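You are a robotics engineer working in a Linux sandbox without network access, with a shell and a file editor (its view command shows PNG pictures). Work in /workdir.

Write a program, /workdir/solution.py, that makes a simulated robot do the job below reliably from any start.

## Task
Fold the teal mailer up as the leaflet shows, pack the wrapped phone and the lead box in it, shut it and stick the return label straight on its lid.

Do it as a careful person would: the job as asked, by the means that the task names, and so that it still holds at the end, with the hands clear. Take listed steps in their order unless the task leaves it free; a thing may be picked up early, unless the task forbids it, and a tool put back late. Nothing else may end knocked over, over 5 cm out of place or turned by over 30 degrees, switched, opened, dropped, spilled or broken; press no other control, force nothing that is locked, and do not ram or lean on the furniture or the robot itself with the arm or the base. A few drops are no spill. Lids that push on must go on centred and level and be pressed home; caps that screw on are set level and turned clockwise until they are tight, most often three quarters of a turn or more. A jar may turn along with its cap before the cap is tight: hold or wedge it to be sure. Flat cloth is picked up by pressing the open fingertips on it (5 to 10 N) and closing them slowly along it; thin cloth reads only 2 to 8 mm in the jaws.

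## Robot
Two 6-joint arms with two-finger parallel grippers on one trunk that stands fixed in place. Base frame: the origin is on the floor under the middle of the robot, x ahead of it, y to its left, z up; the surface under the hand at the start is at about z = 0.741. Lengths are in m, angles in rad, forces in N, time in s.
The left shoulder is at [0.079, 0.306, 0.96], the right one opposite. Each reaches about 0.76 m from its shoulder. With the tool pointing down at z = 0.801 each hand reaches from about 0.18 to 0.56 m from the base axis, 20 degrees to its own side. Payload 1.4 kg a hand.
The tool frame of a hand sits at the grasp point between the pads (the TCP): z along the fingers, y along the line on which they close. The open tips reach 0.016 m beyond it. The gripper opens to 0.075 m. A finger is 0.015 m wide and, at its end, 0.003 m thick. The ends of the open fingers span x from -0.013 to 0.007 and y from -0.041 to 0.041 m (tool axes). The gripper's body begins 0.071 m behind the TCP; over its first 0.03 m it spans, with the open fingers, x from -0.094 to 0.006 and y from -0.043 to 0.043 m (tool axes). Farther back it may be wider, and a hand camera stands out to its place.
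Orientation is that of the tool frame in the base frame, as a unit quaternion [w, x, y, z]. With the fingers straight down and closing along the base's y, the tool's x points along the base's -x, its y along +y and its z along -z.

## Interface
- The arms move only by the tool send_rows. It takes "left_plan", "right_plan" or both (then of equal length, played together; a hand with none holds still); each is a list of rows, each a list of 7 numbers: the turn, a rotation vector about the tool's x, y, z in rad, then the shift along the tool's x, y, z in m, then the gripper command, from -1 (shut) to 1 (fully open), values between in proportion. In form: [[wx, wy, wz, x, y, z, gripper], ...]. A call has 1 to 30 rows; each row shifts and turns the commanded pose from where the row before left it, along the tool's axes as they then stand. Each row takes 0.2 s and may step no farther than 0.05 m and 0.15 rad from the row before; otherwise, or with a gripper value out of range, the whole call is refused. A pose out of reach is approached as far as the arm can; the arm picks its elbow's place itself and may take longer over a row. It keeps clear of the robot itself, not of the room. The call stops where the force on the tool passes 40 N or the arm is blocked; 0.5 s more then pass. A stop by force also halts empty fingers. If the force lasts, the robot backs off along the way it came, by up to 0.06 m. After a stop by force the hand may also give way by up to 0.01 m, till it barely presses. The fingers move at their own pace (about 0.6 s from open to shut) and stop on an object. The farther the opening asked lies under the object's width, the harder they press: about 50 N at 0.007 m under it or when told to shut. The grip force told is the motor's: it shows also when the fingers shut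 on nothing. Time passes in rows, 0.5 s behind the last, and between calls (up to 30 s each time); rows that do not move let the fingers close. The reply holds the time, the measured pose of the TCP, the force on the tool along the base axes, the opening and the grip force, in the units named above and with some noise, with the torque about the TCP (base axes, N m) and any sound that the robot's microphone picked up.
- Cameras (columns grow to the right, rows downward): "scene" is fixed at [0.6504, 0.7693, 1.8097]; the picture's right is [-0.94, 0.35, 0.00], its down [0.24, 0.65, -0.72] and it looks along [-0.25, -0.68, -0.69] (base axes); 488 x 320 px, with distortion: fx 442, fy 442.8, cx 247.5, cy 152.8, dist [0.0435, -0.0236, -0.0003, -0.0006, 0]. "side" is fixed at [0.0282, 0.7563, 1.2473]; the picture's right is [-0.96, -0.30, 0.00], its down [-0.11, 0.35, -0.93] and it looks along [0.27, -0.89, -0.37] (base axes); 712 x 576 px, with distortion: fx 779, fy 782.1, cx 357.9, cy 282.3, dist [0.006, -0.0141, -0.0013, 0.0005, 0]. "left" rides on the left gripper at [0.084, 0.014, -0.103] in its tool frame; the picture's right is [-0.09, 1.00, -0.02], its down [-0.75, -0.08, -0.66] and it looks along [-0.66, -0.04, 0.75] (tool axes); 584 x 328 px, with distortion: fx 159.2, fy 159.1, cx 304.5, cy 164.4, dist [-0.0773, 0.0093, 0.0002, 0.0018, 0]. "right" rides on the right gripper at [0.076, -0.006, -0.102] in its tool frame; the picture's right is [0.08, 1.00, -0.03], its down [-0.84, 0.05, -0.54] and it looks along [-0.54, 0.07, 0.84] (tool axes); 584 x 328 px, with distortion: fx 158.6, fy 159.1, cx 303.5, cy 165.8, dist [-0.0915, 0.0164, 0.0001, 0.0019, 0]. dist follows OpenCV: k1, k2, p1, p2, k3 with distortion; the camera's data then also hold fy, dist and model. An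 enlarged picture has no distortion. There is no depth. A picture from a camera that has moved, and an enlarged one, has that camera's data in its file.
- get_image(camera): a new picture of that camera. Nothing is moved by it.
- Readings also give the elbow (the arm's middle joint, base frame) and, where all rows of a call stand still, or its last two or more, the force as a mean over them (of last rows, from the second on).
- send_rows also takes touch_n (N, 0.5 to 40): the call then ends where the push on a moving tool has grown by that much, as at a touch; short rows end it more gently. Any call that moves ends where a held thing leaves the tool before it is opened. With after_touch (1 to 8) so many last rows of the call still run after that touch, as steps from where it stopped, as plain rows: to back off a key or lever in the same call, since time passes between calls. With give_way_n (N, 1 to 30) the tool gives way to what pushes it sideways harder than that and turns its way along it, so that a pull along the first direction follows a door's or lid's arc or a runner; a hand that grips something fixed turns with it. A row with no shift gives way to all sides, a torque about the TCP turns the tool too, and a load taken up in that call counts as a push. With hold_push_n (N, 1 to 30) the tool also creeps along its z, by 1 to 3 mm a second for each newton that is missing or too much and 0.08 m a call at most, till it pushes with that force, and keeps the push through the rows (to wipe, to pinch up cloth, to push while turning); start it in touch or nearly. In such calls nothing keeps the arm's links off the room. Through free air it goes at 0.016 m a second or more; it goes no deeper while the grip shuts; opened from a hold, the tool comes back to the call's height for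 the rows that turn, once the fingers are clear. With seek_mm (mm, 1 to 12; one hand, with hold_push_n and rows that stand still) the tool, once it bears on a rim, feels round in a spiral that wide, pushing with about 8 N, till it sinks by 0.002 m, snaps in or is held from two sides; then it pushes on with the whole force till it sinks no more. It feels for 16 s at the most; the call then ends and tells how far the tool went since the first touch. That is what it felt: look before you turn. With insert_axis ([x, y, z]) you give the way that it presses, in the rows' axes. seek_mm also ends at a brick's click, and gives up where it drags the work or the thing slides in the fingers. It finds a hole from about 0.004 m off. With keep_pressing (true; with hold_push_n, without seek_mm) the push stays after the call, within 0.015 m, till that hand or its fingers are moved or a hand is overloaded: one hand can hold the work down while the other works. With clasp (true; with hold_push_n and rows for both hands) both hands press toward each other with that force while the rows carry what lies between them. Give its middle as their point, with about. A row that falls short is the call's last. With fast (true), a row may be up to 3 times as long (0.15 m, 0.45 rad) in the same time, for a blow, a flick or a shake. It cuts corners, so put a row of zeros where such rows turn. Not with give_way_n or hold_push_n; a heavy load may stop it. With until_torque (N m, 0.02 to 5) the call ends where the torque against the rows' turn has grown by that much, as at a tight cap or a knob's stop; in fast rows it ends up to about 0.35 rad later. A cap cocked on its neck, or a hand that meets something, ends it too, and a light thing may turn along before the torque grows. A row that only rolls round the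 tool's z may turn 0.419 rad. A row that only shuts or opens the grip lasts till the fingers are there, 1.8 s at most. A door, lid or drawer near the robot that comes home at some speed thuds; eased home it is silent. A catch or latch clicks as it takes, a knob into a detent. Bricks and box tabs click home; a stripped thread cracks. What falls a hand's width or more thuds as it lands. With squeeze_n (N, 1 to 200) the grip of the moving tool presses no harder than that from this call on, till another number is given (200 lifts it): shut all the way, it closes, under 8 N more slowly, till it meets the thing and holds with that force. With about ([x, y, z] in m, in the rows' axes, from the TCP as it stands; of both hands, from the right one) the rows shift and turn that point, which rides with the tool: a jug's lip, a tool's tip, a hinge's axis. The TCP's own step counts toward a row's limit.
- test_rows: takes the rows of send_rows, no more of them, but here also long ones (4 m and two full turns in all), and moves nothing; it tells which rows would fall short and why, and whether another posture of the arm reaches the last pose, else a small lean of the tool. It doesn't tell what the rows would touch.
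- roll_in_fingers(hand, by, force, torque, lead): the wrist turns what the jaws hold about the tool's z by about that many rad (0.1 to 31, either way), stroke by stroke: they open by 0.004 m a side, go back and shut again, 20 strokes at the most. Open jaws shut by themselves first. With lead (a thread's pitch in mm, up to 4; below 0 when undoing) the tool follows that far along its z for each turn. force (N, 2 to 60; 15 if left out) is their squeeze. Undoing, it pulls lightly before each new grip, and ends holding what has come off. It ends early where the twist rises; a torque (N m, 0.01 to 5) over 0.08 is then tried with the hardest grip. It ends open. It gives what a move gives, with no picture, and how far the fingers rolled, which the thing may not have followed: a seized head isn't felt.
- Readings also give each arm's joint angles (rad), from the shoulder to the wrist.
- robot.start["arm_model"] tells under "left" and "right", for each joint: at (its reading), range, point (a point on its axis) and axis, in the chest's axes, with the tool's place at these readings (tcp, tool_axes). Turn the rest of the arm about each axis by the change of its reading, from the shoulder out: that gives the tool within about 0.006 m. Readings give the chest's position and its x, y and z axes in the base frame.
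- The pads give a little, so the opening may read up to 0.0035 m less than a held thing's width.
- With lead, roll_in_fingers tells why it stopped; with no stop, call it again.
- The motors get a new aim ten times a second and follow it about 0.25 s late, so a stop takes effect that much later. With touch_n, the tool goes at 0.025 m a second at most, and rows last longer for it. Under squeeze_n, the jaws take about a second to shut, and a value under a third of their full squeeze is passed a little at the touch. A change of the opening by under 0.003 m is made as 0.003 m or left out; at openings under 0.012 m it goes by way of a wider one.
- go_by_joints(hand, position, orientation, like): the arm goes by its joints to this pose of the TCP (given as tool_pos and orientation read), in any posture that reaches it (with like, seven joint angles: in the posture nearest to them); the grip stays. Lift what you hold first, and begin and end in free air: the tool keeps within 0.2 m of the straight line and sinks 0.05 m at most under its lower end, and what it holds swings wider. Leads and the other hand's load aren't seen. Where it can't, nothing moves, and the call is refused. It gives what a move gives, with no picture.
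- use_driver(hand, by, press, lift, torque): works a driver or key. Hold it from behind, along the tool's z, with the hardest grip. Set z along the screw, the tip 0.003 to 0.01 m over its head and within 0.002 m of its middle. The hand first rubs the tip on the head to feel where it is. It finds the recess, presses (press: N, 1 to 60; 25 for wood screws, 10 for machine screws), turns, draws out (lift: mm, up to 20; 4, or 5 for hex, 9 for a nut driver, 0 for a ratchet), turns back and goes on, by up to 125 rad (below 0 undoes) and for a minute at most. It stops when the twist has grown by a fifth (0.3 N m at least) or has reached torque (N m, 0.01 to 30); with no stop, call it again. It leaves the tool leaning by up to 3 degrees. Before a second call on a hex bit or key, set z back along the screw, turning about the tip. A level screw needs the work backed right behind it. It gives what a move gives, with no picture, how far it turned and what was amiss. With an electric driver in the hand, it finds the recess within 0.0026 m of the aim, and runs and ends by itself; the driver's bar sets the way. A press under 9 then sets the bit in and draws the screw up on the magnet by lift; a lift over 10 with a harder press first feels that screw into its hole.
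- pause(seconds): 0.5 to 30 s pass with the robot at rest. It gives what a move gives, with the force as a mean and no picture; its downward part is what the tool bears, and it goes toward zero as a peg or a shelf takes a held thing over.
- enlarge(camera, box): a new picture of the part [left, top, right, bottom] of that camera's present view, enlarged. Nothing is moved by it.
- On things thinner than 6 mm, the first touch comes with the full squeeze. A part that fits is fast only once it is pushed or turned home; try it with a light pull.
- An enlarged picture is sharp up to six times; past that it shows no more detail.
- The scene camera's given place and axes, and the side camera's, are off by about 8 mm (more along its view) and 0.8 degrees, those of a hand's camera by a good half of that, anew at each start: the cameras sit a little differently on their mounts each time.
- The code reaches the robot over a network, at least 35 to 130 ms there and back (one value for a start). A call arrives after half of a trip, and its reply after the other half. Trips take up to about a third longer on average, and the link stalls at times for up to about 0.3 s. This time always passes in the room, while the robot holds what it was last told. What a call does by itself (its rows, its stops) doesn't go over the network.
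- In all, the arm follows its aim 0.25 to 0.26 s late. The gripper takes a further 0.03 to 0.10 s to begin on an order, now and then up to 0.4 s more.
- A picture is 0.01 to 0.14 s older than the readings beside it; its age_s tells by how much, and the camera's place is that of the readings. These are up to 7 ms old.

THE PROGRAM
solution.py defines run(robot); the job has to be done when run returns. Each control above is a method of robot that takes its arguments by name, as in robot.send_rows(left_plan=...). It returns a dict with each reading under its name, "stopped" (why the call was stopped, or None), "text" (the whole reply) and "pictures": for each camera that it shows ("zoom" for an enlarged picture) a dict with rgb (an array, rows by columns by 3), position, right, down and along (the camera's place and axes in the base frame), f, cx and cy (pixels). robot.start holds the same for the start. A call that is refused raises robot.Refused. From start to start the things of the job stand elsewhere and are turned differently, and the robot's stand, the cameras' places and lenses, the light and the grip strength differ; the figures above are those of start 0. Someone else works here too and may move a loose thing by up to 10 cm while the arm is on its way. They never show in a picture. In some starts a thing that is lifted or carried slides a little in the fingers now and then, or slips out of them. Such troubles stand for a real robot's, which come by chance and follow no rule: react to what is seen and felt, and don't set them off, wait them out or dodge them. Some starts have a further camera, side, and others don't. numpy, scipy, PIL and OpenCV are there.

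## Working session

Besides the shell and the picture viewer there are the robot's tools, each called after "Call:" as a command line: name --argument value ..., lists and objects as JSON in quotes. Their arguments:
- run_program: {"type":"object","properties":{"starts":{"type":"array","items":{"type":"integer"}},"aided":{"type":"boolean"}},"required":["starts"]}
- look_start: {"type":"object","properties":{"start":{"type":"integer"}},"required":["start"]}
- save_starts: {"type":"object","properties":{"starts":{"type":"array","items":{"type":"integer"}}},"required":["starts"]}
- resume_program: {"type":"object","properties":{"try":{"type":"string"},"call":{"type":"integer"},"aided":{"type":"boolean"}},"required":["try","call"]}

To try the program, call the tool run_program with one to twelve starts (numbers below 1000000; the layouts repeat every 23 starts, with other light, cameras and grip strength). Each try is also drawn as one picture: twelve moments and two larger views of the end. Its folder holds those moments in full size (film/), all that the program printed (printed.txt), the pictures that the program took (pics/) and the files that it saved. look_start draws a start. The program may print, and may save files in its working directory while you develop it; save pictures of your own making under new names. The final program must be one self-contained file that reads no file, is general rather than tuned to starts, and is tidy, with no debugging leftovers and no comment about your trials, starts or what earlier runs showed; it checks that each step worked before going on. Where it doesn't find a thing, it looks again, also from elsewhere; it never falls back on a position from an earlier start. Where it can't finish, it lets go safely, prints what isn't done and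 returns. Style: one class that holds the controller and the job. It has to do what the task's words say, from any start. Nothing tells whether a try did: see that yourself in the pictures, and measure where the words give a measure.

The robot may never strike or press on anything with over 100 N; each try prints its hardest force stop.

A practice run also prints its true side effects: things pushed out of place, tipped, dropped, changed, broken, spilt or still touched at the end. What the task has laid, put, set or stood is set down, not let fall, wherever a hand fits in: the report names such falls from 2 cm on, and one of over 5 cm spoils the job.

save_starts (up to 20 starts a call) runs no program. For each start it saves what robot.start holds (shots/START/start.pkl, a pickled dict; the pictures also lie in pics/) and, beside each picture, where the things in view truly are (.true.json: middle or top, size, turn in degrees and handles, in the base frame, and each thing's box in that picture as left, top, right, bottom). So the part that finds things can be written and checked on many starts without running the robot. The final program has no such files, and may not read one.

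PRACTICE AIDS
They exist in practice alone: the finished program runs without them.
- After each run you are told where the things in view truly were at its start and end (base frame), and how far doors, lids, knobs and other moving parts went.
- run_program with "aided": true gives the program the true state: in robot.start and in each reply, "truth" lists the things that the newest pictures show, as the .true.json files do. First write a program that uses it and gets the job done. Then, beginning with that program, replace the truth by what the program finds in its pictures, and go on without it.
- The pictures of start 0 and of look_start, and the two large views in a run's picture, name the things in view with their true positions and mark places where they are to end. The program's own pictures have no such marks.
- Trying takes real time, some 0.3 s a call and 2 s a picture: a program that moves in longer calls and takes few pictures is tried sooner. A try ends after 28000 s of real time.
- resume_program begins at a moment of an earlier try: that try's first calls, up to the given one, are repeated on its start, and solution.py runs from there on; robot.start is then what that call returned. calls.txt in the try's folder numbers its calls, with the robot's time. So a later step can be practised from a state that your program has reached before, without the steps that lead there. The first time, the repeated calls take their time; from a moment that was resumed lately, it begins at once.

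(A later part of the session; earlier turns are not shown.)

```bash
cd /workdir; cat src/d_things.py; cat src/dev.py; cat src/build.py src/final.py
```

```text
    # ------------------------------------------------------------ loose things

    def spot(self, views, thing, around, half):
        """Poses of whatever looks like a thing's top, in a square around a point at that height."""
        steps = np.arange(-half, half + 1.0)
        grid = np.dstack([*np.meshgrid(steps, steps), np.zeros((len(steps),) * 2)]) + around
        rgb = np.max([self.sample(view.rgb, self.project(view, grid), 0) for view in views], axis=0)
        rgb = cv2.GaussianBlur(rgb, (0, 0), 0.7)
        mask = cv2.morphologyEx(thing.mark(rgb), cv2.MORPH_OPEN, np.ones((3, 3), np.uint8))
        found = []
        for contour in cv2.findContours(mask, cv2.RETR_LIST, cv2.CHAIN_APPROX_SIMPLE)[0]:
            middle, size, angle = cv2.minAreaRect(contour)
            misfit = (abs(np.sort(size)[::-1] - thing.mark_size) / np.sqrt(thing.mark_size)).max()
            if misfit < 1.7 and -cv2.contourArea(contour, True) > 0.55 * np.prod(size):
                place = around + np.r_[np.subtract(middle, half), 0]
                found.append((misfit, pose(place, rz(angle + 90 * (size[1] > size[0])))))
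        return [top for _, top in sorted(found, key=lambda pair: pair[0])]

    def survey(self, hand, things, rejected=()):
        """Look from one place after another till each thing has shown twice at a spot that is not a rejected one."""
        sightings = {thing: [] for thing in things}
        for looker, (x, y, height, out, back, roll) in product((hand, OTHER[hand]), LOOKOUTS):
            sign, table, height = SIDE[looker], self.box[2, 3] - CARD, height + things[0].size[2]
            axes = rz(-90) @ ry(sign * out) @ rx(back) @ rz(sign * roll) @ DOWN
            self.fly(looker, Aim(pose((x, -sign * y, table + height), axes), 0), height)
            views = [self.view(looker, corner=corner) for corner in product((-1, 1), repeat=2)]
            for thing, before in list(sightings.items()):
                found = self.spot(views, thing, np.array([500, -sign * 230, table + thing.size[2]]), 340)
                found = [top for top in found if all(norm((top - old)[:2, 3]) > 25 for old in rejected)]
                again = [top for top in found if any(norm((top - old)[:2, 3]) < 14 for old in before)]
                before += found
                if again:
                    self.places[thing] = again[0]
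                    del sightings[thing]
            if not sightings:
                return
        raise Unfinished("the " + " and the ".join(thing.name for thing in sightings) + " could not be found")

    def check_place(self, hand, thing):
        """Look closely at where a thing was; its shift since then, or None if it is gone."""
        old = self.places[thing]
        view = self.view(hand, apply(old, lattice((-100, -80, 0), (100, 80, 0), 100)))
        found = self.spot([view], thing, old[:3, 3], 150)
        if not found:
            return None
        turn = wrap(heading(found[0]) - heading(old), 180)
        self.places[thing] = pose(found[0][:3, 3], rz(heading(old) + turn))
        return norm((found[0] - old)[:2, 3]) + abs(turn)

    def plan_grasp(self, thing, goal):
        """The best way to carry a thing: its cost, the hand's pose against the thing, and the thing's last pose."""
        top, options = self.places[thing], []
        other = LEAD_BOX if thing is PHONE else PHONE
        for flip, pitch, tilt in product((0, 180), (0, -15, 15, -30, 30), (0, -10, 10)):
            grasp = pose((0, 0, 5 + abs(tilt) / 3 - thing.size[2]), rz(flip) @ rx(180 + tilt) @ ry(pitch))
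            cost = self.shortfall("left", top @ grasp) + abs(pitch) / 30 + abs(tilt) / 5
            if cost < 12:
                for end in (goal, goal @ pose(axes=rz(180))):
                    turn = abs(heading(inv(top) @ end))
                    options.append((cost + self.shortfall("left", end @ grasp) + turn / 200, grasp, end))
        shifted = [(cost + abs(shift) / 20, pose((shift, 0, 0)) @ grasp, end)
                   for cost, grasp, end in options for shift in (0, -15, 15, -28, 28)]
        bulks = [self.bulk(Aim(top @ grasp, thing.size[1] + 17)) for _, grasp, _ in shifted]
        cramped = [max(0, 8 - clearance(bulk, self.places[other], other.size)) for bulk in bulks]
        return min([(cost + tight / 2, *rest) for (cost, *rest), tight in zip(shifted, cramped)],
                   key=lambda option: option[0], default=(np.inf, None, None))

    def slide_into_reach(self, thing):
        """Slide a thing that lies too far or too near to be grasped, with the fingertips on its top."""
        top = self.places[thing]
        away = (top[:3, 3] - self.arms["left"].points[0]) * (1, 1, 0)
        bearing = np.degrees(np.arctan2(away[1], away[0]))
        spots = [pose(top[:3, 3], rz(bearing - 90) @ rx(lean) @ rz(roll) @ DOWN)
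                 for roll, lean in product((-90, 0, 90), (*range(20, 60, 5), 0, -20, -40))]
        spot = min(spots, key=lambda frame: round(sum(self.shortfall("left", raised(frame, w)) for w in (0, 30))))
        shift = pose((70, 0, 0) if norm(away) < 300 else -away / norm(away) * np.clip(norm(away) - 470, 50, 130))
        self.fly("left", Aim(raised(spot, 25), 0), 70)
        self.move("left", spot, Aim(spot, 0, (0, 0, -7)), Aim(shift @ spot, 0, (0, 0, -7)), shift @ spot,
                  raised(shift @ spot, 60), speed=50)
        self.survey("left", [thing])

    def holds(self, thing):
        return abs(self.opening("left") - thing.size[1]) < 11

    def approach(self, thing, goal):
        """Bring the open hand over a thing; the grasp and the thing's last pose as planned, or None."""
        hand, hidden = "left", False
        for _ in range(5):
            top = self.places[thing]
            _, grasp, end = self.plan_grasp(thing, goal)
            if grasp is None:
                self.slide_into_reach(thing)
                continue
            self.fly(hand, Aim(top @ grasp @ pose((0, 0, -70)), OPEN), 110)
            shift = self.check_place(hand, thing)
            if shift is None and not hidden:
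                self.survey(hand, [thing])
                hidden = norm((top - self.places[thing])[:2, 3]) < 14
            elif shift is None or shift < 20:
                return grasp, end
        return None

    def pick_up(self, thing, goal):
        """Lift a thing just clear of the other one; the hand's pose against the thing at its goal, or None."""
        hand, plan = "left", self.approach(thing, goal)
        if plan is None:
            return None
        grasp, end = plan
        spot = self.places[thing] @ grasp
        self.move(hand, Aim(raised(spot, 30), thing.size[1] + 17))
        self.settle(hand, 2)
        self.move(hand, spot, speed=50)
        self.squeeze(hand, thing.squeeze, thing.size[1] - 18)
        self.wait(0.5)
        self.note('grasp', thing.name, untwist(grasp), self.opening(hand))
        if self.holds(thing):
            self.arms[hand].source = spot
            self.move(hand, raised(spot, LOW_CARRY), speed=120)
        if self.holds(thing):
            return inv(goal) @ end @ grasp
        self.open_and_find(thing)
        return None

    def open_and_find(self, thing):
        """Open and lift the left hand, and see where a thing lies now."""
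        self.release("left", OPEN)
        self.move("left", raised(self.arms["left"].goal, max(0, self.box[2, 3] + 90 - self.arms["left"].goal[2, 3])))
        if self.check_place("left", thing) is None:
            self.survey("left", [thing])

    def bring(self, thing, spot, height=LOW_CARRY):
        """Take the held thing over a place of the hand; False, with the thing found anew, if it has slipped out."""
        self.move("left", *[raised(frame, self.box[2, 3] + height + 5 - frame[2, 3])
                            for frame in (self.arms["left"].goal, spot)], speed=120)
        self.settle("left", 2)
        if self.holds(thing):
            return True
        self.open_and_find(thing)
        return False

    def set_down(self, thing, goal, hold, slant=np.eye(4)):
        """Lower the held thing to its goal, let it go, and see where it lies."""
        hand = "left"
        self.move(hand, goal @ hold, speed=60)
        self.release(hand, min(OPEN, max(self.opening(hand), thing.size[1]) + 8))
        self.move(hand, raised(slant @ self.arms[hand].goal, 80))
        self.places[thing] = pose(goal[:3, 3], rz(heading(goal)))
        self.open_and_find(thing)

    def carry(self, thing, goal):
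        """Move a thing to another place on the table."""
        hold = self.pick_up(thing, goal)
        if hold is not None and self.bring(thing, goal @ hold):
            self.set_down(thing, goal, hold)

    def put_in(self, thing, level):
        """Lay a thing in the mailer with its top at a level: turned beside it, and on a slant that clears the lid."""
        goal = self.box @ pose((0, 7, level + thing.size[1] / 2 * sin(6)), rx(6))
        beside, slant = (self.box @ pose((u, -28, 0), rx(6)) @ inv(self.box) for u in (-250, 0))
        hold = self.pick_up(thing, goal)
        if hold is None:
            return
        source = self.arms["left"].source @ inv(hold)
        for offset, height in ((beside, LOW_CARRY), (slant, HIGH_CARRY)):
            if not self.bring(thing, offset @ goal @ hold, height):
                return
            if self.has_moved("right"):
                if self.bring(thing, source @ hold, height):
                    self.set_down(thing, source, hold)
                return
        self.set_down(thing, goal, hold, slant)

    def clear_away(self, left):
        """Set the phone and the lead box down beyond a line on the left."""
        self.survey("left", [PHONE, LEAD_BOX])
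        front = np.clip(self.box[0, 3] - 70, 310, 420)
        spots = lattice((front, left + 75, self.box[2, 3] - CARD), (front + 100, left + 175, self.box[2, 3] - CARD), 20)
        for _ in range(7):
            plans = []
            for thing, other in ((PHONE, LEAD_BOX), (LEAD_BOX, PHONE)):
                top = self.places[thing]
                if footprint(top, thing.size)[:, 1].min() < left - 10 or top[0, 3] > 560:
                    goals = [pose(spot + (0, 0, thing.size[2]), rz(90)) for spot in spots]
                    taken = np.vstack([footprint(self.places[other], other.size), self.outline()])
                    goal = min(goals, key=lambda goal: 20 * max(0, 35 - clearance(taken, goal, thing.size))
                               + goal[1, 3] + abs(goal[0, 3] - front - 100 * (thing is PHONE)) / 2)
                    plans.append((self.plan_grasp(thing, goal)[0] + top[0, 3] / 200, thing, goal))
            if not plans:
                return
            self.carry(*min(plans, key=lambda plan: plan[0])[1:])
            self.things()
        raise Unfinished("the phone and the lead box could not be moved off the blank")


# ================================================================ development harness
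import pickle, base64, zlib, time, sys, traceback
np.set_printoptions(suppress=True, linewidth=220, precision=1)
OUT = open('out.txt', 'w')
def vec(a, d=0): return '(' + ','.join('%.*f' % (d, x) for x in a) + ')'
def short(n): return ''.join(w[0] for w in n.split()) if 'wing' not in n else n[0]+'W'
STRICT = False
class Spy:
    def __init__(s, robot): s.r = robot; s.n = 0; s.truth = {}; s.fresh = set(); s.take(robot.start); s.t = robot.start['time_s']
    def take(s, r, moved=True):
        if moved: s.fresh = set()
        for t in r.get('truth', []):
            n = t['name'].replace('teal mailer ', ''); s.truth[n] = t; s.fresh.add(n)
    def __getattr__(s, k):
        f = getattr(s.r, k)
        if k in ('start', 'Refused'): return f
        def g(**kw):
            r = f(**kw); s.n += 1; s.take(r, k not in ('enlarge', 'get_image', 'test_rows')); s.t = r.get('time_s', s.t)
            if k in ('send_rows', 'go_by_joints', 'pause'):
                extra = [l for l in r['text'].split('\n') if not l.startswith(('left_', 'right_', 'chest', 'time_s')) and ('joints allow' not in l or 'reach' in l or 'lean' in l) and not l.startswith('stops so far')]
                extra += [l[-90:] for l in r['text'].split('\n') if l not in extra and re.search('click|thud|sound|heard|crack', l)]
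                if extra: print('  !! call', s.n, 't%.0f' % s.t, [a for a in kw if 'plan' in a], 'STOP' if r['stopped'] else '', ' '.join(extra).replace('out of reach, approached as far as the arm can','short').replace('; the commanded pose is now the measured one','')[:330], file=OUT, flush=True)
                if r['stopped'] and STRICT and 'left the tool' not in r['text']: raise RuntimeError('force stop')
            return r
        return g
class Dev(Packer):
    saved = []
    def note(s, *a): print('[%d t%.0f c%.0f]' % (s.robot.n, s.robot.t, time.process_time()), *a, file=OUT, flush=True)
    def true_box(s):
        m = s.robot.truth['teal mailer']; return pose(1e3*np.array(m['centre']), rz(m['yaw']))
    def report(s, tag='', names=()):
        R = s.robot
        f = ' '.join('%s=%.0f%s' % (short(n), s.folds[n], '(%.0f)' % R.truth[n]['now'] if n in R.fresh else '') for n in NAMES[1:] if n in names or n in ('front wall','back wall') and s.folds[n] or abs(s.ang(n)-s.folds[n]) > 7)
        e = ''
        if 'teal mailer' in R.fresh:
            if not hasattr(s, 'G'): s.G = s.box[:3, 3] - s.true_box()[:3, 3]; s.note('gauge', s.G)
            e = 'err %s %.1f tilt %s' % ((s.box[:2, 3] - s.G[:2] - s.true_box()[:2, 3]).round(), heading(s.box) - heading(s.true_box()), R.truth['teal mailer']['tilt'])
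        s.note(tag, s.box[:2, 3].round(), '%.1f' % heading(s.box), e, f)
    def interpret(s, views, ranges, or_else=()):
        before = dict(G=getattr(s,'G',None), box=s.box, folds=dict(s.folds), ranges=ranges, or_else=or_else, n=s.robot.n, views=[(v.pose, v.f, v.centre, cv2.imencode('.png', v.rgb.round().astype(np.uint8))[1]) for v in views], truth={n: s.robot.truth[n] for n in s.robot.fresh})
        r = Packer.interpret(s, views, ranges, or_else)
        pickle.dump(dict(before, after=(s.box, s.folds)), open('look%04d.pkl' % s.robot.n, 'wb'))
        s.report('look %d %.2f' % (r.count, r.share), ranges)
        if r.share < .3 or any(abs(s.folds[n] - s.ang(n)) > 30 for n in NAMES[1:]): s.note('?? MISREAD')
        return r
    def view(s, hand, points=None, corner=None):
        v = Packer.view(s, hand, points, corner)
        if KEEP: pickle.dump(dict(view=(v.pose, v.f, v.centre, cv2.imencode('.png', v.rgb.round().astype(np.uint8))[1]), box=s.box, folds=s.folds, truth=s.robot.truth), open('view%04d.pkl' % s.robot.n, 'wb'))
        return v
    def move_both(s, paths, speed=100):
        r = Packer.move_both(s, paths, speed)
        for h in paths:
            a = s.arms[h]
            print(SIDE[h], norm(a.push), *a.joints.round(4), *s.read_joints(h), *a.sense.round(2), *s.error_terms(h, a.joints, a.sense)[1].round(2), file=open('lag.txt', 'a'))
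        return r
    def where(s, hand, tag='', finger=0):
        m = [SIDE[hand], 1, 1]; B = inv(s.box)
        s.note(tag, hand[0], vec(apply(B @ s.tip(hand), (0, -SIDE[hand]*finger*500*s.reply[hand+'_finger_gap'], 0))*m, 1), 'miss', vec(B[:3, :3] @ (s.tip(hand) - s.arms[hand].goal)[:3, 3]*m), 'rot %.0f' % np.degrees(norm(untwist(inv(s.tip(hand)) @ s.arms[hand].goal)[3:])), 'F', vec(B[:3, :3] @ s.reply[hand+'_ft_force']*m), 'gap %.1f' % (1e3*s.reply[hand+'_finger_gap']),
               ' '.join('%s=%.0f' % (short(n), s.robot.truth[n]['now']) for n in NAMES[1:] if n in s.robot.fresh and abs(s.robot.truth[n]['now']) > 2))
    def pad(s, hand, finger=1): return apply(inv(s.box) @ s.tip(hand), (0, -SIDE[hand]*finger*500*s.reply[hand+'_finger_gap'], 0))*[SIDE[hand], 1, 1]
    def ang(s, n): return s.robot.truth[n]['now'] if n in s.robot.fresh else np.nan
    def things(s):
        s.note('things', *['%s %s %.0f err %s %.0f%s' % (t.name[:4], vec(p[:2, 3]), heading(p), vec(p[:2, 3] - s.G[:2] - 1e3*np.array(s.robot.truth[t.name]['centre'][:2])), wrap(heading(p) - s.robot.truth[t.name]['yaw'], 90), '' if t.name in s.robot.fresh else '?') for t, p in s.places.items() if t.name in s.robot.truth])
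    def shot(s, cam='side', half=170, p=None, save=True):
        S = s.cams.get(cam)
        if S is None: return
        q = apply(inv(s.camera_pose(S)), apply(s.box, (0, 20, 60)) if p is None else p); u = S['f']*q[:2]/q[2] + (S['cx'], S['cy']); k = half*S['f']/q[2]; H, W = S['shape']
        r = s.robot.enlarge(camera=cam, box=[int(max(0, u[0]-k*W/H)), int(max(0, u[1]-k)), int(min(W, u[0]+k*W/H)), int(min(H, u[1]+k))])
        if save: cv2.imwrite('s%04d.png' % s.robot.n, r['pictures']['zoom']['rgb'][..., ::-1])
    def peek(s, tag='', *names):
        s.shot(); s.shot('scene', save=False); R = s.robot
        for h in HANDS:
            if not {'front wall','back wall'} <= R.fresh: R.get_image(camera=h)
        B = inv(s.box); m = R.truth['teal mailer']
        loc = lambda n: vec(apply(B, 1e3*np.array(R.truth[n]['centre']) + s.G)) if n in R.fresh else '?'
        s.note(tag, loc('teal mailer'), 'yaw %.0f tilt %s' % (m['yaw'] - heading(s.box), m['tilt']), *[short(n) + loc(n) for n in names], *['%s=%.0f' % (short(n), R.truth[n]['now']) for n in NAMES[1:] if n in R.fresh and abs(R.truth[n]['now']) > 2 and (abs(R.truth[n]['now'] - s.folds[n]) > 6 or n in NAMES[1:3] or n[-3:] == 'top' and s.folds[n] < 90)])
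    def snap(s, hand, points=None):
        v = s.view(hand, points); cv2.imwrite('s%04d.png' % s.robot.n, np.uint8(v.rgb[::-1, ::-1, ::-1]))
    def see(s, hand, tag='', finger=0):
        s.peek(); s.robot.fresh = set(); s.where(hand, tag, finger)
    def trial(s, name):
        done = s.__dict__.setdefault('tried', set())
        if name in done or name not in TRIAL: return False
        done.add(name); on = int(s.arms['left'].zero[0]*1000) % TRIAL[name] == 0
        if on: s.note('TRIAL', name)
        return on
    def ok(s, x): assert x
    def adopt(s):
        s.peek('adopt'); m = s.true_box(); s.box = pose(np.r_[m[:2, 3] + s.G[:2], s.box[2, 3]], m[:3, :3])
        for n in NAMES[1:]: s.folds[n] = s.robot.truth[n]['now'] if n in s.robot.fresh else s.folds[n]
    def checkpoint(s, name):
        d = {k: v for k, v in s.__dict__.items() if k not in ('robot', 'reply')}; d['places'] = {t.name: p for t, p in s.places.items()}
        pickle.dump(dict(d=d, n=s.robot.n, key=s.reply['left_joint angles']+s.reply['right_joint angles']), open('ck_%s.pkl' % name, 'wb')); s.note('== checkpoint', name, 'call', s.robot.n)
def run(robot):
    spy = Spy(robot); stages = STAGES
    if RESUME:
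        key = np.array(robot.start['left_joint angles']+robot.start['right_joint angles'])
        ck = min(pickle.loads(zlib.decompress(base64.b64decode(RESUME))), key=lambda c: abs(key-c['key']).max())
        job = Dev.__new__(Dev); job.__dict__.update(ck['d']); job.robot = spy; job.reply = robot.start; spy.n = ck['n']; job.clicks = 0
        for a in job.arms.values(): a.source = getattr(a, 'source', None)
        job.places = {t: ck['d']['places'][t.name] for t in (PHONE, LEAD_BOX, LABEL) if t.name in ck['d'].get('places', {})}
    else:
        job = Dev(spy); job.cams = {k: dict({a: b for a, b in v.items() if a != 'rgb'}, shape=v['rgb'].shape[:2]) for k, v in robot.start['pictures'].items()}
    try:
        for name in stages:
            assert any(job.attempt(getattr(job, name)) for _ in range(3)); job.wait(0.5); job.checkpoint(name)
    except Exception:
        job.note('FAILED', repr(sys.exc_info()[1]), [(f.name, f.lineno) for f in traceback.extract_tb(sys.exc_info()[2])][1:])

        job.wait(0.5)
        for n in NAMES[1:]: job.folds[n] = spy.truth[n]['now'] if n in spy.truth else job.folds[n]
        job.checkpoint('fail')
#!/usr/bin/env python3
# build.py stage1,stage2 [resume: runprefix(es) checkpointname] ; env KEEP=1 saves all views
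import sys,glob,os,pickle,zlib,base64
os.chdir('/workdir/src')
src=''.join(open(f).read() for f in sorted(glob.glob('[a-z]_*.py')))
res=''
ALL='calibrate,make_room,fold_back_wall,fold_front_wall,fold_all_ears,fold_sides,pack,fold_flaps,shut,stick_label,inspect'.split(',')
if ':' in sys.argv[1]:
    a,b=sys.argv[1].split(':');sys.argv[1]=','.join(ALL[ALL.index(a) if a else 0:ALL.index(b)+1 if b else None])
if len(sys.argv)>2:
    cks=[]
    for p in sys.argv[2].split(','):
        for f in sorted(glob.glob(f'/workdir/runs/{p}*/ck_{sys.argv[3]}.pkl')):
            cks.append(pickle.load(open(f,'rb')));print(f.split('/')[3],'call',cks[-1]['n'])
    res=base64.b64encode(zlib.compress(pickle.dumps(cks))).decode()
open('/workdir/solution.py','w').write(src+open('dev.py').read()+f"STAGES={sys.argv[1].split(',')!r}\nTRIAL=dict({os.environ.get('TRIAL','')})\nKEEP={os.environ.get('KEEP','')!r}\nRESUME={res!r}\n")
open('/workdir/src/lib.py','w').write(src)
compile(open('/workdir/solution.py').read(),'solution.py','exec')
#!/usr/bin/env python3
# writes the finished program (no dev calls) to /workdir/solution.py
import glob,os,re
os.chdir('/workdir/src')
src=''.join(open(f).read() for f in sorted(glob.glob('[a-w]_*.py')))
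DEV=r'self\.(see|peek|shot|where|note|things|snap|lab|lerr|report|ang|trial)\('
out=[]
for l in src.split('\n'):
    if re.match(r'\s*'+DEV,l) or l.endswith('# dev'): continue
    assert not re.search(DEV,l),l
    out.append(l.replace(' as why:',':'))
src='\n'.join(out).rstrip()+'\n\n\ndef run(robot):\n    Packer(robot).work()\n'
compile(src,'solution.py','exec')
open('/workdir/solution.py','w').write(src)
print(len(src.split('\n')),'lines; over 120:',[i+1 for i,l in enumerate(src.split('\n')) if len(l)>120])
```

```bash
cd /workdir; grep -n "    def " src/e_fold.py src/c_see.py; tail -n 5 runs/123_start236/calls.txt; cat dev/E dev/M dev/T; ls runs/123_start236/pics | tail -n 90 | grep png | tr '\n' ' '
```

```text
src/e_fold.py:4:    def ready(self, *hands):
src/e_fold.py:10:    def drag(self):
src/e_fold.py:31:    def tow(self):
src/e_fold.py:42:    def shove(self):
src/e_fold.py:44:        def pads(w, force=0):
src/e_fold.py:54:    def put_in_place(self, tolerance=35):
src/e_fold.py:66:    def hold(self, hand, u, v, out, back, roll, force, height=80):
src/e_fold.py:75:    def let_go(self, hand):
src/e_fold.py:79:    def bite(self, tilt, angle=32):
src/e_fold.py:83:        def pad(turn, beyond, above=0, force=0, press=0):
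src/e_fold.py:109:    def scoop(self, tilt):
src/e_fold.py:113:        def fingers(u, w, out, force=0, press=0):
src/e_fold.py:124:    def overlap(self, touch, name, angle):
src/e_fold.py:131:    def against(self, hand, name, angle, spot, lean):
src/e_fold.py:139:    def crease(self, hand, name, finger, start, turn):
src/e_fold.py:153:    def press_wall(self, hand, name, finger, start, turn, force):
src/e_fold.py:162:    def raise_back_wall(self):
src/e_fold.py:183:    def crease_back_wall(self):
src/e_fold.py:186:        def finger(angle):
src/e_fold.py:203:    def turned(self, aim, point, axes):
src/e_fold.py:207:    def on_wing(self, hand, u, w, out, gap, forward, fold=0):
src/e_fold.py:212:    def raise_front_wall(self):
src/e_fold.py:216:        def wing(u, w, gap, forward=tilt):
src/e_fold.py:219:        def edge(angle, gap=0, radius=32):
src/e_fold.py:244:    def crease_front_wall(self):
src/e_fold.py:247:        def finger(angle):
src/e_fold.py:260:    def fold_ear(self, hand, end, turn=151):
src/e_fold.py:269:        def finger(angle):
src/e_fold.py:273:        def beside(aim, outward, upward):
src/e_fold.py:285:    def wall_grip(self, hand, gap=0, press=0, height=4):
src/e_fold.py:289:    def take_front_wall(self, hand):
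src/e_fold.py:300:    def leave_front_wall(self, hand):
src/e_fold.py:305:    def flatten_wing(self, hand):
src/e_fold.py:320:    def fold_ears(self, hand):
src/e_fold.py:332:    def straddle(self, hand, outer, bend):
src/e_fold.py:342:    def side_grip(self, hand, press=0, tip=0, v=6, w=5, gap=0):
src/e_fold.py:347:    def right_back_wall(self, hand):
src/e_fold.py:349:        def ear(angle, gap=0, press=0, w=32):
src/e_fold.py:367:    def take_side(self, hand):
src/e_fold.py:376:    def pinch_side(self, hand, height, v=6):
src/e_fold.py:394:    def square_walls(self, hand):
src/e_fold.py:409:    def leave_side(self, hand):
src/e_fold.py:414:    def raise_side(self, hand):
src/e_fold.py:429:    def roll_side(self, hand):
src/e_fold.py:431:        def jaws(gap, press=0, force=0.8, u=92, w=43):
src/e_fold.py:452:    def fold_side(self, hand):
src/e_fold.py:486:    def has_clicked(self, hand):
src/e_fold.py:490:    def lock_side(self, hand):
src/e_fold.py:492:        def pinch(w, gap=0, press=0):
src/e_fold.py:509:    def fold_wing(self, hand):
src/e_fold.py:511:        def finger(angle, radius=38, gap=None):
src/e_fold.py:531:    def on_tuck(self, u, lid, tuck, radius, back, gap, finger, push):
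src/e_fold.py:537:    def crease_tuck(self):
src/e_fold.py:541:        def pinch(lid, tuck, gap=0, radius=25, push=(0, 0, 0)):
src/e_fold.py:560:    def shut_lid(self):
src/e_fold.py:567:        def wedge(lid, tuck=108, radius=37, slant=27, spare=0, inward=0.8, onward=1):
src/e_fold.py:572:        def press(w, back, gap, force):
src/c_see.py:4:    def camera_pose(picture):
src/c_see.py:7:    def eye(self, hand):
src/c_see.py:11:    def view(self, hand, points=None, corner=None):
src/c_see.py:28:    def find_teal(rgb):
src/c_see.py:36:    def project(view, points):
src/c_see.py:41:    def sample(image, pixels, outside=np.nan):
src/c_see.py:47:    def outline(self, names=NAMES, box=None, folds=None):
src/c_see.py:54:    def visible_edges(self, view, box, folds):
src/c_see.py:79:    def edge_strength(self, view, pixel, normal, reach):
src/c_see.py:90:    def fit(self, views, box, folds, hinges=(), slack=(15, 15, 1, 0.002, 0.002, 0.1), reaches=(16, 10, 6, 4, 3)):
src/c_see.py:113:    def match_edges(self, view, box, folds, hinges, reach):
src/c_see.py:135:    def search(self, views, box, reach, turn):
src/c_see.py:153:    def cover(self, views, box, folds):
src/c_see.py:165:    def support(self, views, box, folds):
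src/c_see.py:176:    def scan(self, views, state, name):
src/c_see.py:183:    def look(self, *names, hands=HANDS, or_else=()):
src/c_see.py:189:    def has_moved(self, hand):
src/c_see.py:197:    def watch(self, hand):
src/c_see.py:201:    def interpret(self, views, names, or_else=()):
src/c_see.py:202:        def improve(best, boxes, folds, reaches=(16, 10, 6, 4, 3)):
src/c_see.py:209:        def around(box):
src/c_see.py:224:    def level(self, box):
src/c_see.py:229:    def sight_blank(self, hand, guess):
src/c_see.py:246:    def fit_errors(self, hand, sights):
src/c_see.py:250:        def unpack(x):
src/c_see.py:253:        def misfits(x):
src/c_see.py:264:    def tour(self, hand):
src/c_see.py:281:    def calibrate_arm(self, hand):
src/c_see.py:294:    def calibrate(self):
820 1241.6 s send_rows
821 1243.2 s send_rows
822 1247.2 s send_rows
823 1248.2 s send_rows
824 1254.5 s send_rows
#!/usr/bin/env python3
# montage of the last pictures of each try of a batch: dev/E run offset
import sys,glob,cv2,numpy as np
tiles=[]
for d in sorted(glob.glob('/workdir/runs/%s_start*'%sys.argv[1])):
    fs=sorted(glob.glob(d+'/pics/*_zoom.png'),key=lambda f:int(f.split('/')[-1].split('_')[0]))
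    im=cv2.resize(cv2.imread(fs[-int(sys.argv[2])])[::-1,::-1],(500,280))
    im=np.uint8(np.clip(im*(200/np.percentile(im,99)),0,255))
    cv2.putText(im,d.split('start')[1],(5,22),0,.7,(0,0,255),2); tiles.append(im)
tiles+=[0*tiles[0]]*(-len(tiles)%3)
cv2.imwrite('/workdir/view/%s.png'%sys.argv[3],np.vstack([np.hstack(tiles[k:k+3]) for k in range(0,len(tiles),3)]))
#!/usr/bin/env python3
# M run cols width n1 n2 ...: montage of the s*.png nearest before the given calls
import sys,glob,cv2,numpy as np
run,cols,w=sys.argv[1],int(sys.argv[2]),int(sys.argv[3]);fs=[]
for a in sys.argv[4:]:
    r=run
    if ':' in a: s,a=a.split(':');r=run+'_start'+s+'/'
    al=sorted(glob.glob(f'/workdir/runs/{r}*/s[0-9]*.png'.replace('/*/','/') if r.endswith('/') else f'/workdir/runs/{r}*/s[0-9]*.png'))
    fs.append([f for f in al if int(f[-8:-4])<=int(a)][-1])
h=int(w*.75);M=np.zeros(((len(fs)+cols-1)//cols*h,min(cols,len(fs))*w,3),np.uint8)
for k,f in enumerate(fs):
    i=cv2.imread(f);s=min(w/i.shape[1],h/i.shape[0]);i=cv2.resize(i,(int(i.shape[1]*s),int(i.shape[0]*s)),interpolation=cv2.INTER_AREA)
    for c,t in (((0,0,0),3),((0,255,255),1)): cv2.putText(i,f.split('start')[1].split('/')[0]+':'+f[-8:-4].lstrip('0'),(3,14),0,.45,c,t)
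    M[k//cols*h:k//cols*h+i.shape[0],k%cols*w:k%cols*w+i.shape[1]]=i
cv2.imwrite('/workdir/view/a.png',M)
#!/bin/bash
# run python from stdin with off.py loaded
rm -f /workdir/view/a.png; cd /workdir/src; (echo "from off import *"; cat) > /workdir/src/tmp0.py; python3 tmp0.py
807_zoom.png 810_zoom.png 811_zoom.png 812_zoom.png 813_zoom.png 816_zoom.png 817_zoom.png 818_zoom.png 819_zoom.png 822_zoom.png 823_zoom.png 824_zoom.png 825_zoom.png 828_zoom.png 829_zoom.png 830_zoom.png 831_zoom.png 834_zoom.png 835_zoom.png 836_zoom.png 837_zoom.png 840_zoom.png 841_zoom.png 842_zoom.png 843_zoom.png 847_zoom.png 848_zoom.png 849_zoom.png 850_zoom.png 852_zoom.png 853_zoom.png 854_zoom.png 855_zoom.png 858_zoom.png 859_zoom.png 860_zoom.png 861_zoom.png 864_zoom.png 865_zoom.png 866_zoom.png 867_zoom.png 870_zoom.png 871_zoom.png 872_zoom.png 873_zoom.png 
```

```bash
cd /workdir; sed -n 1,9p src/e_fold.py; sed -n 54,78p src/e_fold.py; sed -n 505,600p src/e_fold.py; sed -n 1,46p src/c_see.py; sed -n 160,228p src/c_see.py
```

```text
    # ------------------------------------------------------------ folding

    def ready(self, *hands):
        """Bring hands to where they overlook the mailer, with the fingers out of the line of sight."""
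        for hand in hands:
            self.fly(hand, self.at(hand, 205, max(-85, 260 - self.box[0, 3]), 140, 3,
                                   np.clip((self.box[0, 3] - 340) / 6, 0, 12)), 110)

    def put_in_place(self, tolerance=35):
        """Bring the mailer to the work place, if it lies farther from it than a tolerance and can be taken hold of."""
        if 20 < self.folds["lid"] <= 85:
            return
        for _ in range(4):
            if distance(self.box, self.bench) < tolerance:
                return
            slide = self.shove if self.folds["lid"] > 85 else self.tow if self.folds["front wall"] > 68 else self.drag
            slide()
        if distance(self.box, self.bench) > 35:
            raise Unfinished("the mailer could not be slid to where both hands reach it")

    def hold(self, hand, u, v, out, back, roll, force, height=80):
        """Press the card onto the table with shut fingers, leaning back farther if the reach asks for it."""
        far = self.box[0, 3] + v > 420
        while far and back < 45 and self.shortfall(hand, self.at(hand, u, v, 40, out, back, roll).pose) > 1:
            back += 4
        spot = self.at(hand, u, v, 2, out, back, roll).pose
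        self.fly(hand, Aim(raised(spot, 20), 0), height)
        self.move(hand, spot, Aim(spot, 0, (0, 0, -force)), speed=40)

    def let_go(self, hand):
        spot = self.arms[hand].goal
        self.move(hand, spot, raised(spot, 20), speed=60)

        self.release(hand, 13)
        self.move(hand, pinch(22, 50))
        self.fly(hand, self.at(hand, 100, -40, 100, 10, 30, 0, 60), 90)

    def fold_wing(self, hand):
        """Sweep a wing round with one finger, and pinch it toward the lid with the other behind that."""
        def finger(angle, radius=38, gap=None):
            depth = radius * sin(angle)
            gap = gap or max(14, depth + 10)
            aim = self.at(hand, 86 + radius * cos(angle), 58 - min(depth, gap), 112, 52, 0, 90, gap, -1)
            return self.turned(aim, (0, 56, 58), rx(5))

        last = finger(140, 42 if self.folds[hand + " lid wing"] < 60 else 50, 13)
        self.take_front_wall(OTHER[hand])
        self.move(hand, self.at(hand, 165, 20, 120, 45, 5, 90, 14), self.at(hand, 160, 80, 110, 52, 0, 90, 14))
        self.move(hand, finger(-35, 48), *map(finger, (0, 20, 40, 65, 90, 110, 130)),
                  last._replace(push=self.box[:3, :3] @ (-SIDE[hand], 0, 0.6)), speed=35)
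        self.see(hand, 'wing', -1)
        self.wait(3)
        self.move(hand, finger(140, 42, 50), finger(90, 50, 70), finger(45, 75, 70), speed=50)
        self.move(hand, self.at(hand, 165, 20, 120, 45, 5, 90, 50))
        self.leave_front_wall(OTHER[hand])
        self.ready(*HANDS)
        self.folds[hand + " lid wing"] = 90
        self.look("lid", hand + " lid wing")

    def on_tuck(self, u, lid, tuck, radius, back, gap, finger, push):
        """An aim for the left hand on the tuck flap, were the lid and the flap folded by these angles."""
        v = 56 - 110 * sin(lid) - radius * sin(lid + tuck)
        w = 58 + 110 * cos(lid) + radius * cos(lid + tuck)
        return self.turned(self.at("left", u, v, w, 30, 0, 90, gap, finger, push), (0, v, w), rx(back))

    def crease_tuck(self):
        """Pinch the tuck flap and bend it over while bearing down, so that the mailer stays put."""
        hand, down = "left", (0, 1.5, -8)

        def pinch(lid, tuck, gap=0, radius=25, push=(0, 0, 0)):
            return self.on_tuck(15, lid, tuck, radius, lid + tuck, gap, 0, push)

        lid = self.folds["lid"] + self.folds["back wall"] - 90
        self.fly(hand, pinch(lid, 0, 50, 70), 240)
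        self.move(hand, pinch(lid, 0, 50), pinch(lid, 0, 13), speed=60)
        self.watch("right")
        self.squeeze(hand, 30)
        self.move(hand, pinch(-2, 0, push=(0, 0, -8)), pinch(-6, 25, push=down), pinch(-9, 50, push=down), speed=40)
        self.move(hand, pinch(-12, 80, push=down), pinch(-14, 104, push=down), speed=40)
        self.wait(2)
        self.see(hand, '100')
        self.move(hand, pinch(-7, 85, push=(0, 1, -6)), pinch(0, 60), speed=40)
        self.release(hand, 30)
        self.move(hand, pinch(0, 60, 30, 75))
        self.ready(hand)
        self.folds["tuck flap"] = 60
        self.look("lid", "tuck flap")

    def shut_lid(self):
        """Pinch the tuck flap toward the lid, swing both down, let it go inside the front wall and press it home.

        The right fingers lie behind the back wall meanwhile, so that the mailer cannot slide out of the pinch.
        """
        hand = "left"

        def wedge(lid, tuck=108, radius=37, slant=27, spare=0, inward=0.8, onward=1):
            back = min(lid - slant, 45)
            gap = min(OPEN, (radius * sin(tuck) + 1.5) / cos(back - lid) + spare)
            return self.on_tuck(-30, lid, tuck, radius, back, gap, -1, rx(lid + 19) @ (0, -onward, -inward))

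        def press(w, back, gap, force):
            return self.turned(self.at(hand, -30, -15, w, 30, 0, 90, gap, 1, (0, 0, -force)), (0, -15, w), rx(back))

        behind = [self.at("right", *point) for point in ((175, 50, 90, 40), (140, 76, 45, 47), (40, 75, 36, 48))]
        lid, tuck = self.folds["lid"] + self.folds["back wall"] - 90, self.folds["tuck flap"]
        lids = np.linspace(lid, np.clip(lid, 23, 45), 4)
        self.fly(hand, wedge(lid, tuck - 20, 43, -10, 25, 0, 0), 220)
        self.settle(hand)
        self.watch("right")
        self.move("right", *behind)
        self.move("right", self.at("right", 40, 68, 36, 48), speed=30)
        self.move(hand, wedge(lid, tuck, 42, -8, 16, 1, 0), wedge(lids[1], 80, 41, 6, 8, 2.1, 0.2),
                  wedge(lids[2], 97, 39, 18, 6, 1.9, 0.4), wedge(lids[3], inward=1.5, onward=0.7), speed=30)
        self.see(hand, 'seat', -1)
        self.move(hand, *map(wedge, np.linspace(lids[3], 72, 7)[1:]), speed=30)
        self.see(hand, 'l72', -1)
        self.move(hand, press(79, 28, 42, 2), press(77, 0, 48, 2), press(76, 0, 70, 2), speed=30)
        self.move(hand, press(60, 0, 70, 2), press(58, 0, 70, 6), speed=20)
        self.see(hand, 'press', 1)
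        self.move("right", *behind[::-1])
        self.let_go(hand)
        self.ready(*HANDS)
        self.wait(3)
        self.folds.update({"lid": 91, "tuck flap": 88})
        self.peek('free')
        self.look("lid", or_else=[{"lid": lid, "tuck flap": tuck} for lid, tuck in product((35, 55), (45, 75))])
        if self.folds["lid"] < 70:
            self.look("lid", "tuck flap")
    # ------------------------------------------------------------ sight

    @staticmethod
    def camera_pose(picture):
        return pose(1e3 * np.array(picture["position"]), squared([picture[k] for k in ("right", "down", "along")]))

    def eye(self, hand):
        arm = self.arms[hand]
        return self.tip(hand) @ arm.mount @ twist(arm.errors[4])

    def view(self, hand, points=None, corner=None):
        """An undistorted picture from a hand's camera, enlarged to hold the given points or one corner."""
        f, centre, size = self.arms[hand].lens
        middle, half = size / 2, size / 2
        if corner is not None:
            middle, half = size * (0.5 + 0.24 * np.array(corner)), 0.26 * size
        if points is not None:
            seen = apply(inv(self.eye(hand)), points)
            pixels = np.clip(f * seen[:, :2] / np.maximum(seen[:, 2:], 10) + centre, 0, size)
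            half = size * np.clip(((np.ptp(pixels, axis=0) / 2 + 12) / size).max(), 0.1, 0.5)
            middle = np.clip((pixels.min(0) + pixels.max(0)) / 2, half, size - half)
        box = np.round(np.r_[middle - half, middle + half]).astype(int).tolist()
        picture = self.robot.enlarge(camera=hand, box=box)["pictures"]["zoom"]
        rgb = cv2.GaussianBlur(picture["rgb"].astype(np.float32), (0, 0), 0.7)
        return View(self.eye(hand), picture["f"], np.array([picture["cx"], picture["cy"]]), rgb, *self.find_teal(rgb))

    @staticmethod
    def find_teal(rgb):
        """How teal each pixel is, and its vote for being card: 1, -1, or 0 where it is too dark to tell."""
        hue = np.log((rgb[..., 1:].mean(2) + 8) / (rgb[..., 0] + 8))
        card = hue > 0.55 * np.median(np.r_[0.5, hue[hue > 0.25]])
        dark = rgb[..., 1] < 0.8 * np.median(np.r_[80, rgb[card, 1]])
        return rgb @ np.float32([-1.25, 0.5, 0.5]), np.float32(np.where(card, 1, dark - 1.0))

    @staticmethod
    def project(view, points):
        seen = apply(inv(view.pose), points)
        return view.f * seen[..., :2] / np.maximum(seen[..., 2:], 1) + view.centre

    @staticmethod
    def sample(image, pixels, outside=np.nan):
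        """An image's values at an array of pixels."""
        grid = np.float32(pixels).reshape(-1, pixels.shape[-2], 2)
        values = cv2.remap(image, grid, None, cv2.INTER_LINEAR, borderValue=(outside,) * 3)
        return values.reshape(pixels.shape[:-1] + image.shape[2:])

            for points in corners:
                cv2.fillPoly(shape, [np.int32(4 * self.project(view, points).clip(-3e3, 3e3))], 1, shift=3)
            area += (shape * view.vote[::2, ::2]).sum() * (2 * norm((view.pose - box)[:3, 3]) / view.f) ** 2
        return area

    def support(self, views, box, folds):
        """How well the views agree with a state of the mailer, by its outline and its edges."""
        score = self.cover(views, box, folds) / 1000
        for view in views:
            _, pixel, normal, _ = self.visible_edges(view, box, folds)
            if len(pixel):
                _, strength, inside = self.edge_strength(view, pixel, normal, 3)
                contrast = (strength / (abs(inside) + 15) * (inside > 6)).max(1)
                score += (np.minimum(contrast, 0.2) - 0.07 * abs(self.sample(view.vote, pixel, 0))).sum()
        return score

    def scan(self, views, state, name):
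        """The fold of one hinge that the views support best."""
        angles = np.arange(-48, 140, 3.0)
        scores = [self.support(views, state.box, {**state.folds, name: angle}) for angle in angles]
        scores = np.convolve(scores, [0.25, 0.5, 0.25], "valid") - abs(angles[1:-1] - self.folds[name]) / 25
        return angles[1 + scores.argmax()]

    def look(self, *names, hands=HANDS, or_else=()):
        """Find the mailer anew; the named hinges are searched over their range, and other folds are tried too."""
        points = np.vstack([self.outline(folds={**self.folds, **other})
                            for other in (dict.fromkeys(names, 0), dict.fromkeys(names, 90), *or_else)])
        return self.interpret([self.view(hand, points) for hand in hands], names, or_else)

    def has_moved(self, hand):
        """Whether a hand that overlooks the mailer sees it elsewhere than it was."""
        box, folds = self.box, self.folds
        seen = self.look(hands=[hand]).box
        self.box, self.folds = box, folds
        self.note('watch %.0f' % distance(box, seen))
        return distance(box, seen) > 13

    def watch(self, hand):
        if self.has_moved(hand):
            raise Disturbed("the mailer was moved")

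    def interpret(self, views, names, or_else=()):
        def improve(best, boxes, folds, reaches=(16, 10, 6, 4, 3)):
            for box in boxes:
                state = self.fit(views, box, folds, free, reaches=reaches)
                state.merit = self.support(views, state.box, state.folds) + 150 * state.share
                best = state if best is None or state.merit > best.merit else best
            return best

        def around(box):
            return [box @ pose((u, v, 0)) for u, v in product((0, -11, 11), repeat=2)]

        loose = ("front wall", "back wall") if self.folds["right outer wall"] < 85 else ()
        free = [name for name in NAMES if name in names or name in loose and self.folds[name]]
        found = improve(None, around(self.box), self.folds)
        if found.share < 0.55:
            found = improve(found, around(self.search(views, self.box, 110, 30)), self.folds)
        for other in or_else:
            found = improve(found, around(self.box), {**self.folds, **other})
        for name in names:
            found = improve(found, [found.box], {**found.folds, name: self.scan(views, found, name)}, (8, 5, 3))
        self.box, self.folds = self.level(found.box), found.folds
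        return found

    def level(self, box):
        return pose((*box[:2, 3], self.box[2, 3]), rz(heading(box)))

    # ------------------------------------------------------------ calibration
```

```bash
cd /workdir; for s in 236 243; do echo == $s; awk '$4!="send_rows"{printf "%s:%s:%s ", $1,$2,substr($4,1,2)}' runs/123_start$s/calls.txt | tr ' ' '\n' | awk -F: '$2>760' | tr '\n' ' '; echo; ls runs/123_start$s/pics | grep png | sed 's/_zoom.png//' | sort -n | tail -n 150 | tr '\n' ' '; echo; done; cat runs/123_start236/pics/873_zoom.json | head -c 600
```

```text
== 236
458:769.4:pa 460:772.5:pa 474:791.6:en 475:791.7:en 477:796.6:en 480:804.6:en 481:804.7:en 482:804.8:en 483:804.9:en 486:808.1:en 487:808.2:en 488:808.3:en 489:808.4:en 492:811.6:en 493:811.7:en 494:811.8:en 495:811.9:en 498:816.3:en 499:816.4:en 500:816.5:en 501:816.6:en 503:819.4:en 504:819.6:en 505:819.7:en 506:819.8:en 509:824.8:en 510:825.0:en 511:825.0:en 512:825.1:en 514:829.7:en 520:837.6:pa 528:845.6:en 532:851.5:en 538:859.1:en 541:866.8:en 542:866.9:en 543:867.0:en 544:867.1:en 547:870.4:en 548:870.5:en 549:870.6:en 550:870.7:en 553:873.9:en 554:874.0:en 555:874.1:en 556:874.1:en 559:878.6:en 560:878.7:en 561:878.8:en 562:878.9:en 565:883.5:en 566:883.6:en 568:888.4:en 573:895.3:pa 578:900.8:en 581:905.4:en 587:913.1:en 591:919.8:en 592:919.9:en 594:924.7:en 596:927.1:en 602:946.4:pa 611:964.2:en 612:964.2:en 614:969.1:en 623:978.4:en 629:998.3:pa 638:1015.9:en 639:1016.0:en 643:1024.9:en 647:1036.7:pa 652:1046.4:en 653:1046.5:en 659:1056.0:en 672:1092.7:pa 673:1092.8:en 674:1092.9:en 678:1101.5:en 679:1101.6:en 680:1101.7:en 681:1101.8:en 684:1105.0:en 685:1105.1:en 686:1105.2:en 687:1105.3:en 689:1110.0:en 690:1110.8:te 718:1152.0:en 719:1152.3:en 723:1161.7:en 724:1161.9:en 725:1162.0:en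 726:1162.0:en 729:1165.2:en 730:1165.3:en 731:1165.4:en 732:1165.5:en 735:1168.7:en 736:1168.8:en 737:1168.9:en 738:1169.0:en 741:1173.5:en 742:1173.6:en 743:1173.7:en 744:1173.8:en 746:1176.6:en 747:1176.7:en 748:1176.8:en 749:1176.9:en 752:1181.9:en 753:1182.0:en 754:1182.0:en 755:1182.1:en 758:1187.4:en 759:1187.5:en 760:1187.6:en 761:1187.7:en 764:1190.9:en 765:1191.0:en 766:1191.1:en 767:1191.2:en 770:1196.8:en 771:1196.9:en 772:1197.0:en 773:1197.1:en 776:1200.4:en 777:1200.5:en 778:1200.5:en 779:1200.6:en 782:1203.8:en 783:1203.9:en 784:1204.0:en 785:1204.1:en 788:1208.5:en 789:1208.6:en 790:1208.7:en 791:1208.8:en 793:1211.7:en 794:1211.7:en 795:1211.8:en 796:1211.9:en 799:1217.1:en 800:1217.2:en 801:1217.3:en 802:1217.4:en 805:1222.7:en 806:1222.7:en 807:1222.8:en 808:1222.9:en 811:1226.1:en 812:1226.2:en 813:1226.3:en 814:1226.4:en 
471 472 474 476 488 497 524 525 528 531 532 533 534 537 538 539 540 543 544 545 546 549 550 551 552 554 555 556 557 560 561 562 563 565 580 584 590 593 594 595 596 599 600 601 602 605 606 607 608 611 612 613 614 618 619 621 631 634 640 644 645 647 649 665 666 668 677 693 694 698 708 709 715 730 731 735 736 737 738 741 742 743 744 746 776 777 781 782 783 784 787 788 789 790 793 794 795 796 799 800 801 802 804 805 806 807 810 811 812 813 816 817 818 819 822 823 824 825 828 829 830 831 834 835 836 837 840 841 842 843 847 848 849 850 852 853 854 855 858 859 860 861 864 865 866 867 870 871 872 873 
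== 243
449:784.7:pa 463:804.7:en 464:804.8:en 466:809.9:en 473:819.0:pa 480:826.4:en 489:837.5:en 495:845.6:en 499:852.4:en 500:852.5:en 502:857.7:en 508:866.0:pa 512:871.1:en 515:875.9:en 521:883.6:en 525:890.3:en 526:890.5:en 528:895.1:en 537:905.0:en 549:923.6:en 550:923.7:en 552:928.5:en 558:935.4:en 564:954.9:pa 573:972.6:en 574:972.7:en 576:977.6:en 585:987.4:en 591:1007.0:pa 600:1025.0:en 601:1025.2:en 603:1030.3:en 611:1039.1:en 617:1059.0:pa 626:1077.5:en 627:1077.6:en 629:1083.0:en 638:1092.9:en 650:1110.4:en 651:1110.6:en 655:1119.1:en 659:1131.4:pa 664:1141.3:en 665:1141.4:en 669:1148.8:en 681:1181.2:go 683:1187.3:pa 684:1187.5:en 685:1187.6:en 695:1203.3:en 708:1240.1:pa 709:1240.2:en 710:1240.4:en 714:1249.5:en 715:1249.6:en 716:1249.8:en 717:1249.9:en 720:1253.2:en 721:1253.3:en 722:1253.5:en 723:1253.6:en 725:1258.3:en 726:1259.1:te 750:1296.3:en 754:1305.6:en 761:1318.1:en 765:1327.5:en 773:1341.2:en 777:1350.4:en 778:1350.9:en 782:1357.7:en 783:1357.9:en 784:1358.0:en 785:1358.2:en 788:1361.5:en 789:1361.7:en 790:1361.8:en 791:1362.1:en 794:1365.5:en 795:1365.6:en 796:1365.8:en 797:1365.9:en 800:1370.5:en 801:1370.6:en 802:1370.8:en 803:1371.0:en 805:1374.0:en 806:1374.1:en 807:1374.2:en 808:1374.4:en 811:1379.8:en 812:1379.9:en 813:1380.0:en 814:1380.2:en 817:1385.6:en 818:1385.7:en 819:1385.9:en 820:1386.0:en 823:1389.4:en 824:1389.5:en 825:1389.7:en 826:1389.8:en 829:1395.6:en 830:1395.7:en 831:1395.8:en 832:1396.0:en 835:1399.4:en 836:1399.5:en 837:1399.7:en 838:1399.9:en 841:1403.2:en 842:1403.4:en 843:1403.5:en 844:1403.7:en 847:1408.3:en 848:1408.4:en 849:1408.6:en 850:1408.8:en 852:1411.7:en 853:1411.9:en 854:1412.0:en 855:1412.1:en 858:1417.5:en 859:1417.7:en 860:1417.8:en 861:1417.9:en 864:1423.3:en 865:1423.5:en 866:1423.6:en 867:1423.7:en 870:1427.1:en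 871:1427.2:en 872:1427.3:en 873:1427.5:en 
294 296 301 311 331 332 335 338 342 362 363 366 373 377 394 395 397 399 412 422 437 462 463 465 467 478 488 513 514 516 530 540 546 550 551 553 563 567 573 577 578 580 589 602 603 605 611 627 628 630 639 655 656 658 666 681 682 685 694 706 707 711 721 722 726 741 742 753 767 768 772 773 774 775 778 779 780 781 783 809 813 820 824 833 837 838 842 843 844 845 848 849 850 851 854 855 856 857 860 861 862 863 865 866 867 868 871 872 873 874 877 878 879 880 883 884 885 886 889 890 891 892 895 896 897 898 902 903 904 905 908 909 910 911 913 914 915 916 919 920 921 922 925 926 927 928 931 932 933 934 
{"position": [0.4358, 0.0721, 1.1238], "right": [-0.9865, 0.0763, -0.1452], "down": [-0.0088, 0.859, 0.512], "along": [0.1637, 0.5064, -0.8467], "f": 430.3, "cx": 27.9, "cy": 12.0, "age_s": 0.117}
```

```bash
cd /workdir; cat > dev/P <<'E'
#!/usr/bin/env python3
# P run_dir out cols width n1 n2 ...: montage of pics/N_zoom.png (turned over)
import sys,glob,cv2,numpy as np
d,out,cols,w=sys.argv[1],sys.argv[2],int(sys.argv[3]),int(sys.argv[4]);tiles=[]
for n in sys.argv[5:]:
    dd=d
    if ':' in n: s,n=n.split(':');dd=d+'_start'+s
    im=cv2.resize(cv2.imread('/workdir/runs/%s/pics/%03d_zoom.png'%(dd,int(n)))[::-1,::-1],(w,int(w*.56)))
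    im=np.uint8(np.clip(im*(230/np.percentile(im,99.5)),0,255))
    cv2.putText(im,n,(5,22),0,.7,(0,0,255),2); tiles.append(im)
tiles+=[0*tiles[0]]*(-len(tiles)%cols)
cv2.imwrite('/workdir/view/%s.png'%out,np.vstack([np.hstack(tiles[k:k+cols]) for k in range(0,len(tiles),cols)]))
E
chmod +x dev/P; dev/P 123_start236 a 2 584 746 776 777 793; dev/P 123_start243 b 3 480 540 546 550 551 553 577 578 580 741 742 767 768
```

```text
(no output)
```

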